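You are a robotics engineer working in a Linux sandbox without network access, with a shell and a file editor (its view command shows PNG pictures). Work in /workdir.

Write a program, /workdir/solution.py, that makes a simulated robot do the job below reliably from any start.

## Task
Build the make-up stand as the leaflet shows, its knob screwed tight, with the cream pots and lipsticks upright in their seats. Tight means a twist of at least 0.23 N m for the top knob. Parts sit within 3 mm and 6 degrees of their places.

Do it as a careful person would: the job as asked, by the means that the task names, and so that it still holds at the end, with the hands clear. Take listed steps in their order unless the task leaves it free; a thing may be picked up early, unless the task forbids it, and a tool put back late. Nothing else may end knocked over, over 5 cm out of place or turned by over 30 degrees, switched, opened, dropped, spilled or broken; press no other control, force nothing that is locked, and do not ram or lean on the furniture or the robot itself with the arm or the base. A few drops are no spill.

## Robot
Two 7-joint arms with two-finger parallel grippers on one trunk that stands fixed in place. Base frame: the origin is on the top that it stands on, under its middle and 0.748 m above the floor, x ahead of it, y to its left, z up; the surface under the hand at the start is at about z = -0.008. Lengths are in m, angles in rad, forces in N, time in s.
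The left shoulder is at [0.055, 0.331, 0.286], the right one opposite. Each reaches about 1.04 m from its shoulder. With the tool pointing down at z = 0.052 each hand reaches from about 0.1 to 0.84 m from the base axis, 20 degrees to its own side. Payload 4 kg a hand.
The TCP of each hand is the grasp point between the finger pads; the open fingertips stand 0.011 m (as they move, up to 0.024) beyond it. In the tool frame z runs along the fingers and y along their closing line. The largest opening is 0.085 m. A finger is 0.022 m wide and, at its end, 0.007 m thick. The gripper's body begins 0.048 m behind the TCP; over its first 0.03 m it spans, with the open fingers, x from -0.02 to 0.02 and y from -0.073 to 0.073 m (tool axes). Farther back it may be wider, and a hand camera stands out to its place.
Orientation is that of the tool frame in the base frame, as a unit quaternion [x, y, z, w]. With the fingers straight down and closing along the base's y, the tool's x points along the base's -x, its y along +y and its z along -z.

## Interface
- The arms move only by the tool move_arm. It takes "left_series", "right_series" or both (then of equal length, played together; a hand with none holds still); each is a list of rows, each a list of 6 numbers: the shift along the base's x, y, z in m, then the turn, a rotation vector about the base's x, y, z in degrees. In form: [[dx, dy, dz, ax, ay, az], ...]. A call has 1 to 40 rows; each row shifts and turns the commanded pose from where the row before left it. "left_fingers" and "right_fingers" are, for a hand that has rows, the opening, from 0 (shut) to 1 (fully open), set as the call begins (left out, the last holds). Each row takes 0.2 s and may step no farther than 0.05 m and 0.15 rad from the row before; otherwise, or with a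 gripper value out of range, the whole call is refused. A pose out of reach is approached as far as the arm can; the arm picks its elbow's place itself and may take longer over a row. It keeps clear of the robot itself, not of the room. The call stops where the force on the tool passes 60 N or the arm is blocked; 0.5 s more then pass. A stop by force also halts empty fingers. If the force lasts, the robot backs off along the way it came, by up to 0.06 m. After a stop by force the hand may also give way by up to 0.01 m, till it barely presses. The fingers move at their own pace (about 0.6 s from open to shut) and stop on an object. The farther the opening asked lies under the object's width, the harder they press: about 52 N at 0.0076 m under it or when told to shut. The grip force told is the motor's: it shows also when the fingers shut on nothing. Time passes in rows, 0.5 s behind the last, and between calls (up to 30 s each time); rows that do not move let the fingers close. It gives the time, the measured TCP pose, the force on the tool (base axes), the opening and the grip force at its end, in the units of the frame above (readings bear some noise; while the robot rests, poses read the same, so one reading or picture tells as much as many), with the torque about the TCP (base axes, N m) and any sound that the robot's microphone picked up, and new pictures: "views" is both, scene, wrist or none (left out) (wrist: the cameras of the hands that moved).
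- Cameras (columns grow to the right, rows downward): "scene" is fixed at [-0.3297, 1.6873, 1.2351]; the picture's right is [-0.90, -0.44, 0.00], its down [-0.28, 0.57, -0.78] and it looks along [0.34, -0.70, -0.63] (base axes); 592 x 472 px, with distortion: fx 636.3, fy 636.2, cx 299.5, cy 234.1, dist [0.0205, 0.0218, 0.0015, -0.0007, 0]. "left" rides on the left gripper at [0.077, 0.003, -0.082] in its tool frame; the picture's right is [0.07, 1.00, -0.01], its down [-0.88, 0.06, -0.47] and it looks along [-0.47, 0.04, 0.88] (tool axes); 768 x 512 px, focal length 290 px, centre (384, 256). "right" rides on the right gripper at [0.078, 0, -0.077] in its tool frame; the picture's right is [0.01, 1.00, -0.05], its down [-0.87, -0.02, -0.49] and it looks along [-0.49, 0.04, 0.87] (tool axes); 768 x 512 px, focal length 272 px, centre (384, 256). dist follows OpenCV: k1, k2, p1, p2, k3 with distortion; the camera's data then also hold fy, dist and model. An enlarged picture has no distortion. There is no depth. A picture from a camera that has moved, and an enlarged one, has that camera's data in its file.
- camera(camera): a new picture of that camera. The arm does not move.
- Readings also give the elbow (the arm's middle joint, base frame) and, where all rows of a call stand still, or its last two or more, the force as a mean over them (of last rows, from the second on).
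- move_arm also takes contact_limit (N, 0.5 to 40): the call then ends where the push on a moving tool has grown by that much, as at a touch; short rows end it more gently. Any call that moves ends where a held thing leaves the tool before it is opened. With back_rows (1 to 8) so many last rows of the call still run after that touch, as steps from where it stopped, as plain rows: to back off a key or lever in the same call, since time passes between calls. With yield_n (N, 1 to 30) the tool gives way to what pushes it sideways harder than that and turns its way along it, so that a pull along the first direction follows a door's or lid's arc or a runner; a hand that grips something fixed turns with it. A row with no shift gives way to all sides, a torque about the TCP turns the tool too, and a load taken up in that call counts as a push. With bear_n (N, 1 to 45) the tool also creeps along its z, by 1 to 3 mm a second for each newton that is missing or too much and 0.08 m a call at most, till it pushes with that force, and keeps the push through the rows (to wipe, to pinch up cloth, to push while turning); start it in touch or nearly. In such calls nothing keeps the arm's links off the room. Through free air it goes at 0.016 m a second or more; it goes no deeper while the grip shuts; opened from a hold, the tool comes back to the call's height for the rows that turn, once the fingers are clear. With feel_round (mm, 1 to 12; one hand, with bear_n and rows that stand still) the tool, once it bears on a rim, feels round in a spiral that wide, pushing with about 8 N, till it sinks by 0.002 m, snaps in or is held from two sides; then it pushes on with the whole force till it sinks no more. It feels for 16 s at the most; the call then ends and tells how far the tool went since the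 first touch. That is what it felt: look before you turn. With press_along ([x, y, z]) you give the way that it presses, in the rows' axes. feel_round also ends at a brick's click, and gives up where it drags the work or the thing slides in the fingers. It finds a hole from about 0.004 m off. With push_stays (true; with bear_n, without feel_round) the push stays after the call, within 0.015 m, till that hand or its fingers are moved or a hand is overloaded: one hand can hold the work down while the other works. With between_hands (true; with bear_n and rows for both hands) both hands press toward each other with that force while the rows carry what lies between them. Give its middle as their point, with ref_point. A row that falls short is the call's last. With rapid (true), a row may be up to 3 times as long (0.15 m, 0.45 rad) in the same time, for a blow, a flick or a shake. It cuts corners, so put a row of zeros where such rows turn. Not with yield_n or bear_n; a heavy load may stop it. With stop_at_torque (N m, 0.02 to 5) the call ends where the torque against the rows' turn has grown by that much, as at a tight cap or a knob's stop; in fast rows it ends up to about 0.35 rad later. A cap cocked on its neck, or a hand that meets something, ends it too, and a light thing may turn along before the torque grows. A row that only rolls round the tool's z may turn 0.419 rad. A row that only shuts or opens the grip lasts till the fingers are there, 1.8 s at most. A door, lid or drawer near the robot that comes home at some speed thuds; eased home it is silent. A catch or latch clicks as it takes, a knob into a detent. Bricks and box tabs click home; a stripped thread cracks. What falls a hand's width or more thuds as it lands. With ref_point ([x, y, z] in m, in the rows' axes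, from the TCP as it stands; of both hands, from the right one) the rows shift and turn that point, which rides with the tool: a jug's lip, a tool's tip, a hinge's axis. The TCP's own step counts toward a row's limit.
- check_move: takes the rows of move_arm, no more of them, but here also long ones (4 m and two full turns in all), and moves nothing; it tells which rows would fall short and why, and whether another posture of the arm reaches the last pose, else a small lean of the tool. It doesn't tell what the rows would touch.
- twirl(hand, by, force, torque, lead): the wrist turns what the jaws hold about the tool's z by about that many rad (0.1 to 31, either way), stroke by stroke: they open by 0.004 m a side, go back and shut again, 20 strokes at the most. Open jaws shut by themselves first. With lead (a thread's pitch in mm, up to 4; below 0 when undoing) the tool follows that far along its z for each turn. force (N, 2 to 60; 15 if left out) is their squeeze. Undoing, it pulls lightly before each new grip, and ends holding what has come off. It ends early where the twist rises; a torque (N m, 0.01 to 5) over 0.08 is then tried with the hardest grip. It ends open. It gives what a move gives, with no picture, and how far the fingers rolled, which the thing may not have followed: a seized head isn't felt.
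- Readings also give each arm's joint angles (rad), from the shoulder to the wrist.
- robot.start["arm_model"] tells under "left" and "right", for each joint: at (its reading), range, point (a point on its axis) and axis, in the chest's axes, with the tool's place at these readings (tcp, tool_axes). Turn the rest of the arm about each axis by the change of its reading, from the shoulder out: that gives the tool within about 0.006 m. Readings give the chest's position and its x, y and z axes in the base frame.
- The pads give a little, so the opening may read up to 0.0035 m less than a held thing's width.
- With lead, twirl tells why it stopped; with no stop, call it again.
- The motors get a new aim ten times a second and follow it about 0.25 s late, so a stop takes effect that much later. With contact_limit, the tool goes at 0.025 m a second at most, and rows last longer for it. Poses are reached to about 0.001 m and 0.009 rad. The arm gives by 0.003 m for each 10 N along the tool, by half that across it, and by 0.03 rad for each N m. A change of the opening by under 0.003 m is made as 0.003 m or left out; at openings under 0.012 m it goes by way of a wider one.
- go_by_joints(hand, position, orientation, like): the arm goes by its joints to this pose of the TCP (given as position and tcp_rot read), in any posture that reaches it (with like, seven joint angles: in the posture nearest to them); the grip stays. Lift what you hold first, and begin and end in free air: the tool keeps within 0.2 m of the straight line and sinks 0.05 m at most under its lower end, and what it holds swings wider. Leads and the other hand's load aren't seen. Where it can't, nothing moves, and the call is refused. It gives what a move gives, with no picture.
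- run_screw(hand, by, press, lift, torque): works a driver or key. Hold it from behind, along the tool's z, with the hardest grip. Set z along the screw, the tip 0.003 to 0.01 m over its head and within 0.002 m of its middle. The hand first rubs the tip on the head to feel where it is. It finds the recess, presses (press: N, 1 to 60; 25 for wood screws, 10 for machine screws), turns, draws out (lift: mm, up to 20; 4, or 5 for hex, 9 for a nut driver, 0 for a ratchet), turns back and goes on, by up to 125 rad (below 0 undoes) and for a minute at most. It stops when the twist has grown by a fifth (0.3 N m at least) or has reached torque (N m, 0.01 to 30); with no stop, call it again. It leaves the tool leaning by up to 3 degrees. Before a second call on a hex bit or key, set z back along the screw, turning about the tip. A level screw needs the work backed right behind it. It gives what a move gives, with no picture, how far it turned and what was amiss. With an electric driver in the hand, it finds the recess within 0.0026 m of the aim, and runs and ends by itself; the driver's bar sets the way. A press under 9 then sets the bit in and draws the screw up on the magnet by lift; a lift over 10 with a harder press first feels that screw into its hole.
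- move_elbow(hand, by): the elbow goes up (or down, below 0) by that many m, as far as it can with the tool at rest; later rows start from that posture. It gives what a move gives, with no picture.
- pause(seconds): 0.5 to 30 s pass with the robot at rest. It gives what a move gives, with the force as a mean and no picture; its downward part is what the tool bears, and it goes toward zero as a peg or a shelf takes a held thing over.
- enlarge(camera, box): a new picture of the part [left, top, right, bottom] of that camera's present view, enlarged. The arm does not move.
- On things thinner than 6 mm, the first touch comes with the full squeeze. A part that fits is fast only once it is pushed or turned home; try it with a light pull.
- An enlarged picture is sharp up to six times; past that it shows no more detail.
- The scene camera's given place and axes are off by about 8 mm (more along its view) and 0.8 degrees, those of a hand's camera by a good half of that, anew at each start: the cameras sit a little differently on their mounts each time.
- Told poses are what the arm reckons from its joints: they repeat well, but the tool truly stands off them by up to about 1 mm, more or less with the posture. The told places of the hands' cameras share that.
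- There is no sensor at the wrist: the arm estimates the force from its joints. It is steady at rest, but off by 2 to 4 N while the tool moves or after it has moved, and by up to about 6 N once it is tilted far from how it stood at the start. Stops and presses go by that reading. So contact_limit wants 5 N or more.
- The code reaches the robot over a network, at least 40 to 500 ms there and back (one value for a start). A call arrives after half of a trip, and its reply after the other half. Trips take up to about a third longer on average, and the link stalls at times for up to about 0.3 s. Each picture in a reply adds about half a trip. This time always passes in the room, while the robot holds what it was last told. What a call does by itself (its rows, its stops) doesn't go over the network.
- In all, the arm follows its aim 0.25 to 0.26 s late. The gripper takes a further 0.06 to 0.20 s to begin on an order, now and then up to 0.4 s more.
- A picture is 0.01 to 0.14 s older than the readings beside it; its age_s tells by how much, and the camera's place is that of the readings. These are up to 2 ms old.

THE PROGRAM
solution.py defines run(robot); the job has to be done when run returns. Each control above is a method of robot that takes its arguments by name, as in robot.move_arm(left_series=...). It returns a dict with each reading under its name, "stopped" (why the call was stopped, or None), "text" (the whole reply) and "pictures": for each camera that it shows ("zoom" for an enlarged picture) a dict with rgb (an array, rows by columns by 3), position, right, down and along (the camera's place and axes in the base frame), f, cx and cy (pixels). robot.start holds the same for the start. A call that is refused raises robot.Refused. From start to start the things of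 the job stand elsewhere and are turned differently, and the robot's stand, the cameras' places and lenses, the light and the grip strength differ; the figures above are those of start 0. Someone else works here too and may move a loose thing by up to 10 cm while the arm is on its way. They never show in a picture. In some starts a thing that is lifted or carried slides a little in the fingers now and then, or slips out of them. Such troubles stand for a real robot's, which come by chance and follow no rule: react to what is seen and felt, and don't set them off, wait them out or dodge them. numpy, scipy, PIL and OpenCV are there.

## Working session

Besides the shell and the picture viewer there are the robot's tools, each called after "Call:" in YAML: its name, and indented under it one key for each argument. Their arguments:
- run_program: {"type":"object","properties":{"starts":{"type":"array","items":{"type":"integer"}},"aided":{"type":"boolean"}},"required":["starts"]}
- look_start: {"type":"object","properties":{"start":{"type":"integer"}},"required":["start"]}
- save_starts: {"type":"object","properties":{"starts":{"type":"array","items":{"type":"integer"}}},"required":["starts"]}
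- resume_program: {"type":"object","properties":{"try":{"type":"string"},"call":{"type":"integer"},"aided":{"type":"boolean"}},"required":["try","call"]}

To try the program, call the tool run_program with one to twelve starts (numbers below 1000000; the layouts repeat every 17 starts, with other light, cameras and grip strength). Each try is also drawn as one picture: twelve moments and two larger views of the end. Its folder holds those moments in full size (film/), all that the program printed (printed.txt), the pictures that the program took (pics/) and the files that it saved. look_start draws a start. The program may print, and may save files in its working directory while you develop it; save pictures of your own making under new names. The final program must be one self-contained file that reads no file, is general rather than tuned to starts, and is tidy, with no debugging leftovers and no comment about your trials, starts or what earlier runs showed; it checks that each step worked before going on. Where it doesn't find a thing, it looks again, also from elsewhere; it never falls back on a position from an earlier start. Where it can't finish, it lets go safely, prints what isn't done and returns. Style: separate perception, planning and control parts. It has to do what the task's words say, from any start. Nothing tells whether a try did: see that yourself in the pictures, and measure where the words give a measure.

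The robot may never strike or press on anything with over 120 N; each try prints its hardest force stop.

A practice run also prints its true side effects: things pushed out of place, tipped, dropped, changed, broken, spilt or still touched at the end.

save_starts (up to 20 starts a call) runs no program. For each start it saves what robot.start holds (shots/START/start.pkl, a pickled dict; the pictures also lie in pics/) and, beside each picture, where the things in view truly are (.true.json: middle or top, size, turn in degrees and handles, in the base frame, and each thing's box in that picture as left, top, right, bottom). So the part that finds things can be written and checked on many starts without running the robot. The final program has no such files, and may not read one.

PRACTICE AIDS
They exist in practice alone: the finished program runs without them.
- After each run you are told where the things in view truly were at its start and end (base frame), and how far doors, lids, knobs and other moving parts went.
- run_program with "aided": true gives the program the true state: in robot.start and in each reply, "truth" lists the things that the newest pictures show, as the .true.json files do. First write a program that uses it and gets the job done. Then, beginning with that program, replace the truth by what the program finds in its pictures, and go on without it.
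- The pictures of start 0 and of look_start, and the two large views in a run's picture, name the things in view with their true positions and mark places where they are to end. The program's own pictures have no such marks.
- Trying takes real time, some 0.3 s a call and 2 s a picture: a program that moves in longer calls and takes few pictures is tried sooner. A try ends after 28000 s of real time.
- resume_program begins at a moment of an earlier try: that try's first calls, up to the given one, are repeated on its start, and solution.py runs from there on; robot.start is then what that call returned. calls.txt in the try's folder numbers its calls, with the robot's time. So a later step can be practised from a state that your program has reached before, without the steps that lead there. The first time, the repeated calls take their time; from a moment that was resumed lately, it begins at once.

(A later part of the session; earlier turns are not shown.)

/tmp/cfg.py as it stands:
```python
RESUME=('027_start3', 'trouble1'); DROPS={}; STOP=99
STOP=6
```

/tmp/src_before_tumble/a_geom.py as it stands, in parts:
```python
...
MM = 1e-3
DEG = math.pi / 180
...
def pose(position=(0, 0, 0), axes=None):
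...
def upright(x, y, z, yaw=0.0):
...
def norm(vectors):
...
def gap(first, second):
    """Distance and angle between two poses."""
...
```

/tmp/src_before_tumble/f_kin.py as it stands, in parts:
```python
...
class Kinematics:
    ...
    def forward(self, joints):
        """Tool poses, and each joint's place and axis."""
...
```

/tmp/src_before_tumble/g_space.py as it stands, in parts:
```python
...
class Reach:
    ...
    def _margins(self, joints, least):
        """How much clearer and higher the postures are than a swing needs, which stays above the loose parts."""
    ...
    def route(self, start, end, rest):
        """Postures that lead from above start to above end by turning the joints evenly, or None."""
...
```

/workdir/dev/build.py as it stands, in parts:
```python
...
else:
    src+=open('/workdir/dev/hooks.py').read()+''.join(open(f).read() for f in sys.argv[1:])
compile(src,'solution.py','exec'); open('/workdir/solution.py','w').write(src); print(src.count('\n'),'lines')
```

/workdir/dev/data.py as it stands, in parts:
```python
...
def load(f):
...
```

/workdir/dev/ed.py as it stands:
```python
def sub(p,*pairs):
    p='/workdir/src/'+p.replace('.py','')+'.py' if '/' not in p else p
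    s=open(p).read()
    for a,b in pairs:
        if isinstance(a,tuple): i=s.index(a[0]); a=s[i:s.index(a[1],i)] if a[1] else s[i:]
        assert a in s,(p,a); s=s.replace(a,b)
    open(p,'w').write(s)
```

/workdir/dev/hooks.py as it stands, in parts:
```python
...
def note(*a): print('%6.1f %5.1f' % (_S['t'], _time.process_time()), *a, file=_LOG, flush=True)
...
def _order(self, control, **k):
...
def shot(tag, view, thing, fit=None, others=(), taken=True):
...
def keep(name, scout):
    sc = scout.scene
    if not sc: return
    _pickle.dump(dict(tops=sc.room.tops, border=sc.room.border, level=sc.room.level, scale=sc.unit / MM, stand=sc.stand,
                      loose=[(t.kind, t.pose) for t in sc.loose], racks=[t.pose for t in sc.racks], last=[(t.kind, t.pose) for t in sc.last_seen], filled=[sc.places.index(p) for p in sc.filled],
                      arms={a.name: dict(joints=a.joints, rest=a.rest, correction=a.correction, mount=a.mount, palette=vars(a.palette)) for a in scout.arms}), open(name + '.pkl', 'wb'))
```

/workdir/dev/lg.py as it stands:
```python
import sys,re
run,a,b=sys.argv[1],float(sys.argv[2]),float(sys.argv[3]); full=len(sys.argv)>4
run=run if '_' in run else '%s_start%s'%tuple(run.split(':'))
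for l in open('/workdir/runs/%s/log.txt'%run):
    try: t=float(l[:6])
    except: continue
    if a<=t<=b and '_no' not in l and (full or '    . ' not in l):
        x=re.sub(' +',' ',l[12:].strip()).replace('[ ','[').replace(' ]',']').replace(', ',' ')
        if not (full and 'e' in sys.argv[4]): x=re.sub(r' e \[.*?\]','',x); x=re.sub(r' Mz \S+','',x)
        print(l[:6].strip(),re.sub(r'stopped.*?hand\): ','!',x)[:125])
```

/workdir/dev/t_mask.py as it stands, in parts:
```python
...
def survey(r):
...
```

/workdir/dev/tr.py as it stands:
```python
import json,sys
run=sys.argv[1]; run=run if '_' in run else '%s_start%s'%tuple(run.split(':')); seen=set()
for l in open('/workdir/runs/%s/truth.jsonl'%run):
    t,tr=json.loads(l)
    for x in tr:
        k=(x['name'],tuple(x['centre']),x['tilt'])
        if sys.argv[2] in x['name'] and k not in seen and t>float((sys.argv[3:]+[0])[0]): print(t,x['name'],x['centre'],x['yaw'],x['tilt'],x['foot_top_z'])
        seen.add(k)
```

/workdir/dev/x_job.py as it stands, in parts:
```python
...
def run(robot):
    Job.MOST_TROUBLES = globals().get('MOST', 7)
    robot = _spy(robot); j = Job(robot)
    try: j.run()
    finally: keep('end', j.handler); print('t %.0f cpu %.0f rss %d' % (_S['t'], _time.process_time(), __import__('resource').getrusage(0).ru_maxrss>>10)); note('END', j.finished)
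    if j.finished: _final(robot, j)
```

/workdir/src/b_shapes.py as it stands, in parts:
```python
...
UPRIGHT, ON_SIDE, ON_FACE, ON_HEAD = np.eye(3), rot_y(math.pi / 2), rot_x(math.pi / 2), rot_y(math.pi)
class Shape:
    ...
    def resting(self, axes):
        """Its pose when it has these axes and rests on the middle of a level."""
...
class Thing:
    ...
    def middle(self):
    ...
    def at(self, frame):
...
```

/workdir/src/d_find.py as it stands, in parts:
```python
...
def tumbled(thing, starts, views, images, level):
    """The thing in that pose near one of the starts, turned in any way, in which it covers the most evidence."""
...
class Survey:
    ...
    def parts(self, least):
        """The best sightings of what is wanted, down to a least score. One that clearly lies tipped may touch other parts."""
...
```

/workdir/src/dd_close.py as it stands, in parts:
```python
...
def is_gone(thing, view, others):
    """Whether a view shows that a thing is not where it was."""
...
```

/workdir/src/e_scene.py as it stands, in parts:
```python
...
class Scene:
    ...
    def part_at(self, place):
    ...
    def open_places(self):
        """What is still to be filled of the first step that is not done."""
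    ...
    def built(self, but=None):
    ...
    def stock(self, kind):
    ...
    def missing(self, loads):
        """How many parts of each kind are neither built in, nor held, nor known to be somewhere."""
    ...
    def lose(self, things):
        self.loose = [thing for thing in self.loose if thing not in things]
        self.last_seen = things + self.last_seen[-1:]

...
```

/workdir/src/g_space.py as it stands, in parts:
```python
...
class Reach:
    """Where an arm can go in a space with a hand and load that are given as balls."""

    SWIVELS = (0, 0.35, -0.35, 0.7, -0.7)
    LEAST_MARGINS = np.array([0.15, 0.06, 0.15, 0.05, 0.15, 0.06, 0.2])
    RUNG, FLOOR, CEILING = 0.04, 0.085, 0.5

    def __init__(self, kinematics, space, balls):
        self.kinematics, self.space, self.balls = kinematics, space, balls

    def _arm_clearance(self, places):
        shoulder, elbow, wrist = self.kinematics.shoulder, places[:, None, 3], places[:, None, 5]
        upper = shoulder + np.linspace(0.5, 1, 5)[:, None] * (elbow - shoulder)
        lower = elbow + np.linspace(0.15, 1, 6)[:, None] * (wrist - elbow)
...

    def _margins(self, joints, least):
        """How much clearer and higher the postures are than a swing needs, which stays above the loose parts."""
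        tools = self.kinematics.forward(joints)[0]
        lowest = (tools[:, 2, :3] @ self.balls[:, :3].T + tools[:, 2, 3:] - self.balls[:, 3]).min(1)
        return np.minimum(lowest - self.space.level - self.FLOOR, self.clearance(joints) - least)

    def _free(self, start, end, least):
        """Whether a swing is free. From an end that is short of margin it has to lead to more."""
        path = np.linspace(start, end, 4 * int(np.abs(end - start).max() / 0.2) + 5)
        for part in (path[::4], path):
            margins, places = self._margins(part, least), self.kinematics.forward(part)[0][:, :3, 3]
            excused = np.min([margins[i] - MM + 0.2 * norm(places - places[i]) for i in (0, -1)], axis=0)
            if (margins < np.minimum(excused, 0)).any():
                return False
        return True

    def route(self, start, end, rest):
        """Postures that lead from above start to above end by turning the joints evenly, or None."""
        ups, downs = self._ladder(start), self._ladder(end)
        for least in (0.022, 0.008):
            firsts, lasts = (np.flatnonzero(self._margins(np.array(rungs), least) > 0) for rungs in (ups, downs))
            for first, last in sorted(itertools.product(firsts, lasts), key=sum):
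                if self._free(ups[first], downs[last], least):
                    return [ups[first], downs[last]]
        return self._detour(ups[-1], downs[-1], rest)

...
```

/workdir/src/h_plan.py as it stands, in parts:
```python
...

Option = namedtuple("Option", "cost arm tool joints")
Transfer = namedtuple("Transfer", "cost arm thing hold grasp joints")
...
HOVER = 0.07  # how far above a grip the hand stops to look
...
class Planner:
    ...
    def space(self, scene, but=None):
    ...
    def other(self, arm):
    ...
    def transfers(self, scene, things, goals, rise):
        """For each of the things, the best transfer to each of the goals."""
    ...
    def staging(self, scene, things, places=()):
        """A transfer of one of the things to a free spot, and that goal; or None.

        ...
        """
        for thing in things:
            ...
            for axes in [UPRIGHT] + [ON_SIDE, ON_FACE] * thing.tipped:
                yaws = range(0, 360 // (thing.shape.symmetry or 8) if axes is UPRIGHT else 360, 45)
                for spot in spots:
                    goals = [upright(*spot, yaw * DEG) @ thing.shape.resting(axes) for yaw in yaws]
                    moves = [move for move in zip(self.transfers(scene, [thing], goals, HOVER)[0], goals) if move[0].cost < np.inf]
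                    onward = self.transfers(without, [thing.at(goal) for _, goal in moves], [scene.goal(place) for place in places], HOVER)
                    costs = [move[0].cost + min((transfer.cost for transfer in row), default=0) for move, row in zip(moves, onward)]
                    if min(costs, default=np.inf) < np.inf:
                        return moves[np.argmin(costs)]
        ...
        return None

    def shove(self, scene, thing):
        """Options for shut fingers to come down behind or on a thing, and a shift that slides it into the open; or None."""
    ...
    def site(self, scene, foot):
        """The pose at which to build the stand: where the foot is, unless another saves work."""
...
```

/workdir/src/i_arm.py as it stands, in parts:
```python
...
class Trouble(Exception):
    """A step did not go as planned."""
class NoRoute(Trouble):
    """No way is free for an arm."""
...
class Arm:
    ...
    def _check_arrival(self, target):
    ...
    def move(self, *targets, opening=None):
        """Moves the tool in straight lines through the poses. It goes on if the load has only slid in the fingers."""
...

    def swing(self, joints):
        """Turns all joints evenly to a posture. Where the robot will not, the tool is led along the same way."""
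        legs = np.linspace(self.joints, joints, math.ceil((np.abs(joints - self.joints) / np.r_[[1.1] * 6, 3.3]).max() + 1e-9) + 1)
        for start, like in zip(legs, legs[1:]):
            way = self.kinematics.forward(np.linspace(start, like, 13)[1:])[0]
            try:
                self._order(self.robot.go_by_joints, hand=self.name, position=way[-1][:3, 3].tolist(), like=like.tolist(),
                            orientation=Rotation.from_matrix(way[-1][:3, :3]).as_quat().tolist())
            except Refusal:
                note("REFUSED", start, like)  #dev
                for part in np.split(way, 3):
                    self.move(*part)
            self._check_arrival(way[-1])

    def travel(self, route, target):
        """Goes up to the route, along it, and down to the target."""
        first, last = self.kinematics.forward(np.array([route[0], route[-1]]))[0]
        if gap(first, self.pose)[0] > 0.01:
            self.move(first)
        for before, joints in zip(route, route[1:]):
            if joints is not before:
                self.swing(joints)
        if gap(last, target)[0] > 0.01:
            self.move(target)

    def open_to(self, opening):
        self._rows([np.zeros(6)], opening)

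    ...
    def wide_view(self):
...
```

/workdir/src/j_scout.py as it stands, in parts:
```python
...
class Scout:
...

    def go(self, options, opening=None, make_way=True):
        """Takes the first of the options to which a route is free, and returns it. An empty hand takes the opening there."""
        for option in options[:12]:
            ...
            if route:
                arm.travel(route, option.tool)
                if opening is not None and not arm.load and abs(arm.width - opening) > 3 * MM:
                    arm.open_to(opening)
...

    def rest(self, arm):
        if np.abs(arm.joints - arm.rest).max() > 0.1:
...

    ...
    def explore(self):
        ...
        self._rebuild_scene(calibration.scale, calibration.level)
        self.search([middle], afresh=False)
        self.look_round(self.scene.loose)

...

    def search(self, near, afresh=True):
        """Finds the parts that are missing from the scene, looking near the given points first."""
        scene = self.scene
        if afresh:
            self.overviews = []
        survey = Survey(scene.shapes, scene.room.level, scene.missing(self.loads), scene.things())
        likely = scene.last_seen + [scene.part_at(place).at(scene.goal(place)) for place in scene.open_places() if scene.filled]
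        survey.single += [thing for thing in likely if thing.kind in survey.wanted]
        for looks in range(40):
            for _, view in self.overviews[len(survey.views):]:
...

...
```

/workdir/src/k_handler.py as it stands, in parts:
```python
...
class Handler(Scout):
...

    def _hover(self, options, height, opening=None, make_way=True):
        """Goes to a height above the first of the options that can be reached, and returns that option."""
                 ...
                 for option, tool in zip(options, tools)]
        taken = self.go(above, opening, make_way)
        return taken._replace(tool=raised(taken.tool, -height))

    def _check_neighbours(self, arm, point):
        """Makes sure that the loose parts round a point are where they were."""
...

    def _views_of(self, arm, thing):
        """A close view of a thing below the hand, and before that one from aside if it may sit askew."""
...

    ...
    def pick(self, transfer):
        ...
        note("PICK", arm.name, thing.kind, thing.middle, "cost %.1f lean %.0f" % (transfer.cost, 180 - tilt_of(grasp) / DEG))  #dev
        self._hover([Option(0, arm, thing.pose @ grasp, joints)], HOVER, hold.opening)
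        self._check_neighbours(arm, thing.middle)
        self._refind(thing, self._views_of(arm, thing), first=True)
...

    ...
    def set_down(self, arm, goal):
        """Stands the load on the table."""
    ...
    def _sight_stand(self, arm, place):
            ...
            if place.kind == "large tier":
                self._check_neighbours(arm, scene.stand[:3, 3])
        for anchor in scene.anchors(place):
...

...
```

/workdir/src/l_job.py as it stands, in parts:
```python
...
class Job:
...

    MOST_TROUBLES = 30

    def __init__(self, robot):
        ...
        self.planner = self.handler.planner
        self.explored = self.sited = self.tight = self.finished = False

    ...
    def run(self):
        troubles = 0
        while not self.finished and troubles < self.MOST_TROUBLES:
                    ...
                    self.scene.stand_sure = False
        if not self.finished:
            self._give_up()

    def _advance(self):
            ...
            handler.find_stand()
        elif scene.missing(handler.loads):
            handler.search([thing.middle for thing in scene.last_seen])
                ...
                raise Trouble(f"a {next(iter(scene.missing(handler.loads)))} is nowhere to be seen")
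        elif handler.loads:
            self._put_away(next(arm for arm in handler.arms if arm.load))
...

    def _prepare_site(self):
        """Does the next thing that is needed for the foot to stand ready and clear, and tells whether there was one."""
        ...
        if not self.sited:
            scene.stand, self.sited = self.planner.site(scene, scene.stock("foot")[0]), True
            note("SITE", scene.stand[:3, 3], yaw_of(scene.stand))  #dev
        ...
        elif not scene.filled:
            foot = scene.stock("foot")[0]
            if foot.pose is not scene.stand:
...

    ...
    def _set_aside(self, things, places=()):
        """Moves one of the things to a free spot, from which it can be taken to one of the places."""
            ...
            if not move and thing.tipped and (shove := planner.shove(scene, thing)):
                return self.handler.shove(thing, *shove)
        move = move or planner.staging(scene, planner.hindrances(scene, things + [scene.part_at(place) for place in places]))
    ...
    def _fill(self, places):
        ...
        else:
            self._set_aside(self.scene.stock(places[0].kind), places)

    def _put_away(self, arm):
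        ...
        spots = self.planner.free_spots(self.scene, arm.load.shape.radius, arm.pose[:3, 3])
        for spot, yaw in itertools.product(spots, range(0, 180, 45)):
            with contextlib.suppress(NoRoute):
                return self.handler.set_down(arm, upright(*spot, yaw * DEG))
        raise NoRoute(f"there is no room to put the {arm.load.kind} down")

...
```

```bash
cd /workdir && python dev/lg.py 028:3 0 999 | grep -v "FIT.*q \(0.9\|1.0\)" | cut -c1-120; python dev/tr.py 028:3 pot
```

```text
276.8 search 0 {'long divider': 1} 0 0
281.2 search 2 {'long divider': 1} 0 2
284.8 search 4 {} 0 0
284.8 found long divider [0.268 0.197 -0.006] yaw -168 tilt 89.0 [np.float64(0.83)]
284.8 PICK right long divider [0.293 0.248 0.021] cost 0.5 lean 10
304.9 INSERT right long divider 4
316.1 DOWN long divider 0 0 off [-0.8 0.5 1. -0.1 0.2 -0.1]
321.9 LEFT long divider off [-0.5 0.3 0.3 -0.5 0.2 -0.4]
321.9 PICK left long divider [0.264 0.36 0.021] cost 1.5 lean 20
338.7 FIT 010 find long divider q 0.86 w 0.86 n 325 [-0. -0.1 0.1 -0.2 -0. 0.1]
344.3 INSERT left long divider 5
357.9 DOWN long divider 0 0 off [0.6 -0.5 1.3 -0.2 -0.6 -0.]
363.0 LEFT long divider off [0.6 0.8 -0.2 0.1 0.1 0.]
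363.0 PICK left long divider [0.273 0.323 0.021] cost 1.3 lean 10
380.7 INSERT left long divider 2
386.7 FIT 018 stand large tier q 0.88 w 0.82 n 1079 [-0. 0.3 -0. 0.1 0.2 0.]
391.6 DOWN long divider 0 0 off [-0.3 -0.8 -0. -0.8 0.1 -0.4]
396.8 LEFT long divider off [0.3 -0.2 0.2 0.2 -0.2 -0.3]
414.4 SHOVE right long divider [-0.058 -0.016 0.] [0.028 0. 0.009]
424.6 search 0 {'long divider': 1} 0 0
428.9 search 2 {'long divider': 1} 0 2
431.8 search 4 {} 0 0
431.8 found long divider [0.214 0.184 -0.005] yaw 12 tilt 89.7 [np.float64(0.86)]
443.5 SHOVE right long divider [-0.042 0.042 0.] [-0.013 -0. 0.003]
453.8 search 0 {'long divider': 1} 0 0
461.6 search 2 {'long divider': 1} 0 2
464.6 search 4 {} 0 0
464.6 found long divider [0.176 0.22 -0.004] yaw 12 tilt 87.4 [np.float64(0.88)]
464.6 PICK right long divider [0.176 0.22 -0.006] cost 2.9 lean 90
485.1 SET DOWN right long divider [0.377 0.45 0.036]
486.6 TROUBLE the long divider slipped out of the fingers
493.0 FIT 024 stand post q 0.80 w 0.60 n 130 [0.3 -1. 0. -0. 0. 0.]
493.0 search 0 {'long divider': 1} 0 0
497.6 search 2 {'long divider': 1} 0 2
518.4 search 4 {} 0 0
518.4 found long divider [0.167 0.259 -0.006] yaw -172 tilt 95.4 [np.float64(0.88)]
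533.4 SHOVE left long divider [-0.03 -0.052 0.] [-0.035 0.005 0.067]
542.2 search 0 {'long divider': 1} 0 0
552.3 search 2 {'long divider': 1} 0 2
555.3 search 4 {} 0 0
555.3 found long divider [0.155 0.225 -0.004] yaw 173 tilt 93.9 [np.float64(0.88)]
555.3 PICK right long divider [0.155 0.225 -0.006] cost 3.5 lean 90
580.3 FIT 025 find long divider q 0.86 w 0.63 n 818 [0.2 -0.9 0.2 5. -0.7 0.]
588.1 SET DOWN right long divider [0.423 0.45 0.036]
594.2 REFUSED [1.033 0.889 -0.017 1.201 0.468 0.445 2.048] [0.96 1.009 0.001 1.267 1.409 -0.533 2.099]
607.5 PICK left long divider [0.4 0.451 0.036] cost 3.3 lean 80
647.7 SET DOWN left long divider [0.43 0.383 0.036]
670.1 PICK right long divider [0.43 0.359 0.038] cost 2.1 lean 30
706.9 INSERT right long divider 3
711.2 REFUSED [0.935 0.568 0.245 1.012 2.104 -0.962 -2.003] [1.028 0.738 0.077 0.905 1.537 -0.024 -1.198]
716.1 REFUSED [1.028 0.738 0.077 0.905 1.537 -0.024 -1.198] [1.122 0.908 -0.09 0.797 0.969 0.914 -0.392]
721.8 REFUSED [1.122 0.908 -0.09 0.797 0.969 0.914 -0.392] [1.215 1.078 -0.258 0.69 0.402 1.852 0.413]
733.4 REFUSED [1.501 1.157 0.867 0.709 1.907 -0.949 -1.579] [1.412 1.111 0.58 0.691 1.328 0.021 -0.933]
739.9 REFUSED [1.412 1.111 0.58 0.691 1.328 0.021 -0.933] [1.324 1.066 0.293 0.673 0.75 0.991 -0.288]
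746.1 REFUSED [1.324 1.066 0.293 0.673 0.75 0.991 -0.288] [1.235 1.021 0.006 0.655 0.172 1.961 0.357]
762.6 FIT 036 slid long divider q 0.87 w 0.81 n 234 [-0.8 -2. 3. -4.2 0.8 -0.1]
767.9 DOWN long divider 0 0 off [0.6 0.7 2.2 0.2 -0.1 -0.3]
773.2 LEFT long divider off [0.1 0.7 1. 0.1 0.3 -0.2]
773.2 END True
490.4 cream pot [0.152, 0.308, 0.012] -95.0 0 [-0.008, 0.032]
```

```bash
cd /workdir && python dev/lg.py 028:3 476 487 f; echo; python dev/lg.py 028:3 580 590 f;  echo; python dev/lg.py 028:3 413 422 f; python dev/tr.py 028:3 long 400
```

```text
477.2 . r [180.2 221. 90.2] F [-1.0 0.3 -0.9] w 52.9 g 0.0
477.2 FIT 021 find long divider q 0.91 w 0.47 n 855 [-0.8 -0.4 -1.3 0.1 0.2 0.]
479.5 . r [179.6 221.1 30.1] F [-0.3 1.4 0.7] w 52.9 g 0.0
479.5 FIT 022 find long divider q 0.99 w 0.99 n 336 [0.4 0.2 -0.2 0. -0. -0.]
481.0 . r [180.5 220.9 23.8] F [-0.6 1.6 -0.5] w 52.9 g 0.1
482.0 . r [180.3 220.7 16.3] F [-1.0 1.3 0.0] w 52.9 g 0.1
483.8 . r [180.2 220.9 16.6] F [-0.6 1.0 0.2] w 45.2 g 79.1
485.1 . r [180. 220.9 56.7] F [1.0 1.4 -1.6] w 45.2 g 78.5
485.1 SET DOWN right long divider [0.377 0.45 0.036]
486.6 . r [180.4 220.5 153.1] F [1.1 2.2 -1.9] w 37.2 g 0.0 !the held thing left the tool; the commanded
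486.6 TROUBLE the long divider slipped out of the fingers

580.3 . r [162.1 222.7 91.] F [-0.3 2.6 0.3] w 52.9 g 0.0
580.3 FIT 025 find long divider q 0.86 w 0.63 n 818 [0.2 -0.9 0.2 5. -0.7 0.]
582.5 . r [163. 224.3 30.1] F [-0.2 1.5 0.3] w 52.9 g 0.0
582.5 FIT 026 find long divider q 0.99 w 0.99 n 407 [0.1 -0. -0.3 -0. -0. -0.1]
583.9 . r [163.6 222.9 22.5] F [0.0 1.8 1.1] w 52.9 g 0.1
584.9 . r [162. 222.9 17.2] F [0.5 1.6 1.5] w 52.9 g 0.1
586.7 . r [162.2 222.9 17.3] F [0.5 1.5 1.7] w 45.2 g 78.2
588.1 . r [162.4 222.7 57.8] F [0.3 1.6 -0.9] w 45.2 g 79.0
588.1 SET DOWN right long divider [0.423 0.45 0.036]

413.2 . r [238. 204.9 87.9] F [0.6 0.8 0.6] w 16.0 g 0.1
414.4 . r [238.1 204.4 88.2] F [0.6 1.0 -0.1] w 0.0 g 64.5
414.4 SHOVE right long divider [-0.058 -0.016 0.] [0.028 0. 0.009]
418.3 . r [237.2 204.8 19.5] F [-0.3 0.2 0.8] w 0.0 g 66.0 !the force on the tool changed by as much as
419.2 . r [237.4 204.9 19.5] F [-0.4 -0.7 4.4] w 0.0 g 70.9
428.9 long divider [0.34, 0.079, 0.038] -1.0 0 [0.015, 0.06]
428.9 long divider [0.214, 0.183, -0.006] 12.0 90 [-0.008, -0.004]
461.6 long divider [0.176, 0.22, -0.006] 12.0 90 [-0.008, -0.004]
490.4 long divider [0.167, 0.258, -0.006] 8.0 90 [-0.008, -0.004]
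552.3 long divider [0.156, 0.224, -0.006] -8.0 90 [-0.008, -0.004]
636.4 long divider [0.401, 0.453, 0.036] 91.0 90 [-0.008, 0.081]
693.3 long divider [0.431, 0.361, 0.036] 0.0 90 [-0.008, 0.081]
795.9 long divider [0.279, 0.022, 0.038] -91.0 0 [0.015, 0.06]
795.9 long divider [0.282, 0.14, 0.038] 89.0 0 [0.015, 0.06]
```

```bash
cd /workdir && cat > dev/tmp.py <<'E'
from ed import sub
sub('g_space',
 ('RUNG, FLOOR, CEILING = 0.04, 0.085, 0.5','RUNG, CEILING = 0.04, 0.5\n    ABOVE_POST, ABOVE_PARTS = 0.19, 0.085'),
 ('''    def _margins(self, joints, least):
        """How much clearer and higher the postures are than a swing needs, which stays above the loose parts."""''',
  '''    def _margins(self, joints, least, floor=ABOVE_PARTS):
        """How much clearer and higher the postures are than a swing needs, which stays above what may have been moved."""'''),
 ('self.space.level - self.FLOOR,','self.space.level - floor,'),
 ('def _free(self, start, end, least):','def _free(self, start, end, *needs):'),
 ('margins, places = self._margins(part, least),','margins, places = self._margins(part, *needs),'),
 ('''        for least in (0.022, 0.008):
            firsts, lasts = (np.flatnonzero(self._margins(np.array(rungs), least) > 0)''','''        for needs in ((0.022, self.ABOVE_POST), (0.022, self.ABOVE_PARTS), (0.008, self.ABOVE_PARTS)):
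            firsts, lasts = (np.flatnonzero(self._margins(np.array(rungs), *needs) > 0)'''),
 ('if self._free(ups[first], downs[last], least):','if self._free(ups[first], downs[last], *needs):'))
sub('h_plan',
 ('''Option = namedtuple(''','''def resting_poses(shape, axes, spot):
    """The poses in which a part may be put down on a spot with these axes, turned in any way."""
    span = 360 // (shape.symmetry or 8) if axes is UPRIGHT else 360
    return [upright(*spot, yaw * DEG) @ shape.resting(axes) for yaw in range(0, span, 45)]


Option = namedtuple('''),
 (('''                yaws = range(0, 360 // (thing''','''                    costs = [move[0].cost'''),'''                for spot in spots:
                    goals, ends = resting_poses(thing.shape, axes, spot), [scene.goal(place) for place in places]
                    ends += [] if axes is UPRIGHT else resting_poses(thing.shape, UPRIGHT, spot)
                    moves = [move for move in zip(self.transfers(scene, [thing], goals, HOVER)[0], goals) if move[0].cost < np.inf]
                    onward = self.transfers(without, [thing.at(goal) for _, goal in moves], ends, HOVER)
'''))
sub('i_arm',
 (('''    def swing(self''','''    def open_to'''),'''    def swing(self, joints):
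        """Turns all joints evenly to a posture. Where the robot will not, it goes by halves, and at last by rows."""
        legs = np.linspace(self.joints, joints, math.ceil((np.abs(joints - self.joints) / np.r_[[1.1] * 6, 3.3]).max() + 1e-9) + 1)
        for start, like in zip(legs, legs[1:]):
            way = self.kinematics.forward(np.linspace(start, like, 5)[1:])[0]
            try:
                self._order(self.robot.go_by_joints, hand=self.name, position=way[-1][:3, 3].tolist(), like=like.tolist(),
                            orientation=Rotation.from_matrix(way[-1][:3, :3]).as_quat().tolist())
            except Refusal:
                note("REFUSED", start, like, __import__("sys").exc_info()[1])  #dev
                if np.abs(like - start).max() > 0.4:
                    self.swing((start + like) / 2)
                    self.swing(like)
                else:
                    self.move(*way)
            self._check_arrival(way[-1])

    def travel(self, route):
        """Goes up to the route and along it."""
        first = self.kinematics.forward(route[0][None])[0][0]
        if gap(first, self.pose)[0] > 0.01:
            self.move(first)
        for before, joints in zip(route, route[1:]):
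            if joints is not before:
                self.swing(joints)

'''))
sub('j_scout',
 ('''    def go(self, options, opening=None, make_way=True):
        """Takes the first of the options to which a route is free, and returns it. An empty hand takes the opening there."""''',
  '''    def go(self, options, opening=None, make_way=True, wary=False):
        """Takes the first of the options to which a route is free, and returns it. An empty hand takes the opening there.

        If it is wary, it looks at what is below before it goes down from the route.
        """'''),
 ('''                arm.travel(route, option.tool)
''','''                arm.travel(route)
                if gap(arm.pose, option.tool)[0] > 0.01:
                    if wary:
                        self.check_below(arm)
                    arm.move(option.tool)
'''),
 ('''    def rest(self, arm):''','''    def check_below(self, arm):
        """Makes sure that the loose parts below and round a hand are where they were. So is the foot as long as it is bare."""
        view, scene = arm.wide_view(), self.scene
        for thing in scene.loose + scene.built() * (len(scene.filled) == 1):
            others = [other for other in scene.near(thing) if norm(other.middle - thing.middle) > MM]
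            if norm((thing.middle - arm.pose[:3, 3])[:2]) < 0.25 and is_gone(thing, view, others):
                shot("gone", view, thing)  #dev
                scene.stand_sure &= thing in scene.loose
                scene.lose([thing])
                raise Trouble(f"a {thing.kind} is no longer where it was")

    def rest(self, arm):'''),
 ('''    def search(self, near, afresh=True):
        """Finds the parts that are missing from the scene, looking near the given points first."""
        scene = self.scene
        if afresh:
            self.overviews = []
''','''    def search(self, middle, afresh=True):
        """Finds the parts that are missing from the scene, beginning where they were last seen or else in a middle."""
        scene = self.scene
        if afresh:
            self.overviews = []
'''),
 (('''        likely = scene.last_seen''','''        for looks in'''),'''        last_seen = [thing for thing in scene.last_seen if thing.kind in survey.wanted][-3:]
        near = [thing.middle for thing in last_seen] or [middle]
        survey.single += last_seen + [scene.part_at(place).at(scene.goal(place)) for place in scene.open_places()
                                      if scene.filled and place.kind in survey.wanted]
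'''),
 ('self.search([middle], afresh=False)','self.search(middle, afresh=False)'))
sub('e_scene',('self.last_seen = things + self.last_seen[-1:]','self.last_seen += things'))
sub('k_handler',
 (('    def _check_neighbours','    def _views_of'),''),
 ('self._check_neighbours(arm, thing.middle)','self.check_below(arm)'),
 ('self._check_neighbours(arm, scene.stand[:3, 3])','self.check_below(arm)'),
 ('def _hover(self, options, height, opening=None, make_way=True):','def _hover(self, options, height, opening=None, **manner):'),
 ('taken = self.go(above, opening, make_way)','taken = self.go(above, opening, **manner)'),
 ('joints)], HOVER, hold.opening)\n        self.check','joints)], HOVER, hold.opening, wary=len(self.scene.filled) < 2)\n        self.check'))
sub('l_job',
 ('    MOST_TROUBLES = 30\n','    PATIENCE = 45  # how many steps may pass without the stand growing; one that fails counts three times\n'),
 ('self.explored = self.sited','self.explored = self.sought = self.sited'),
 (('        troubles = 0','        if not self.finished:'),'''        idle = grown = 0
        while not self.finished and idle < self.PATIENCE:
            try:
                self._advance()
                size = len(self.scene.filled) + self.tight
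                idle, grown = (0, size) if size > grown else (idle + 1, grown)
            except Trouble as trouble:
                idle, self.sought = idle + 3, False
                print(f"Trying again: {trouble}.")
                note("TROUBLE", trouble); keep(None, self.handler)  #dev
                if isinstance(trouble, Dropped):
                    self.scene.lose([trouble.thing])
                    self.scene.stand_sure = False
'''),
 (('        elif scene.missing(handler.loads):','        elif handler.loads:'),'''        elif scene.missing(handler.loads) and not self.sought:
            handler.search(scene.stand[:3, 3])
            self.sought = True
'''),
 ('''    def _prepare_site(self):''','''    def _stock(self, kind):
        if not self.scene.stock(kind):
            raise Trouble(f"a {kind} is nowhere to be seen")
        return self.scene.stock(kind)

    def _prepare_site(self):'''),
 ('self.planner.site(scene, scene.stock("foot")[0])','self.planner.site(scene, self._stock("foot")[0])'),
 ('foot = scene.stock("foot")[0]','foot = self._stock("foot")[0]'),
 ('self._set_aside(self.scene.stock(places[0].kind), places)','self._set_aside(self._stock(places[0].kind), places)'),
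 ('''                return self.handler.shove(thing, *shove)''','''                self.sought = False
                return self.handler.shove(thing, *shove)'''),
 (('        for spot, yaw in itertools.product(spots','        raise NoRoute(f"there is no room'),'''        for axes, spot in itertools.product((UPRIGHT, ON_SIDE, ON_FACE), spots):
            for goal in resting_poses(arm.load.shape, axes, spot):
                with contextlib.suppress(NoRoute):
                    return self.handler.set_down(arm, goal)
'''))
sub('/workdir/dev/hooks.py',('''    sc = scout.scene
''','''    sc = scout.scene
    if name is None: _S['tr'] = _S.get('tr', 0) + 1; name = 'trouble%d' % _S['tr']
'''))
sub('/workdir/dev/x_job.py',("Job.MOST_TROUBLES = globals().get('MOST', 7)","Job.PATIENCE = globals().get('MOST', 20)"))
E
cd dev && python tmp.py && cd .. && echo "DROPS={'sleeve':1,'short divider':3,'knob':1,'lipstick':3}; STOP=99; MOST=24" > /tmp/cfg.py && python dev/build.py /tmp/cfg.py dev/x_job.py dev/x_drop.py
```

```text
2736 lines
```

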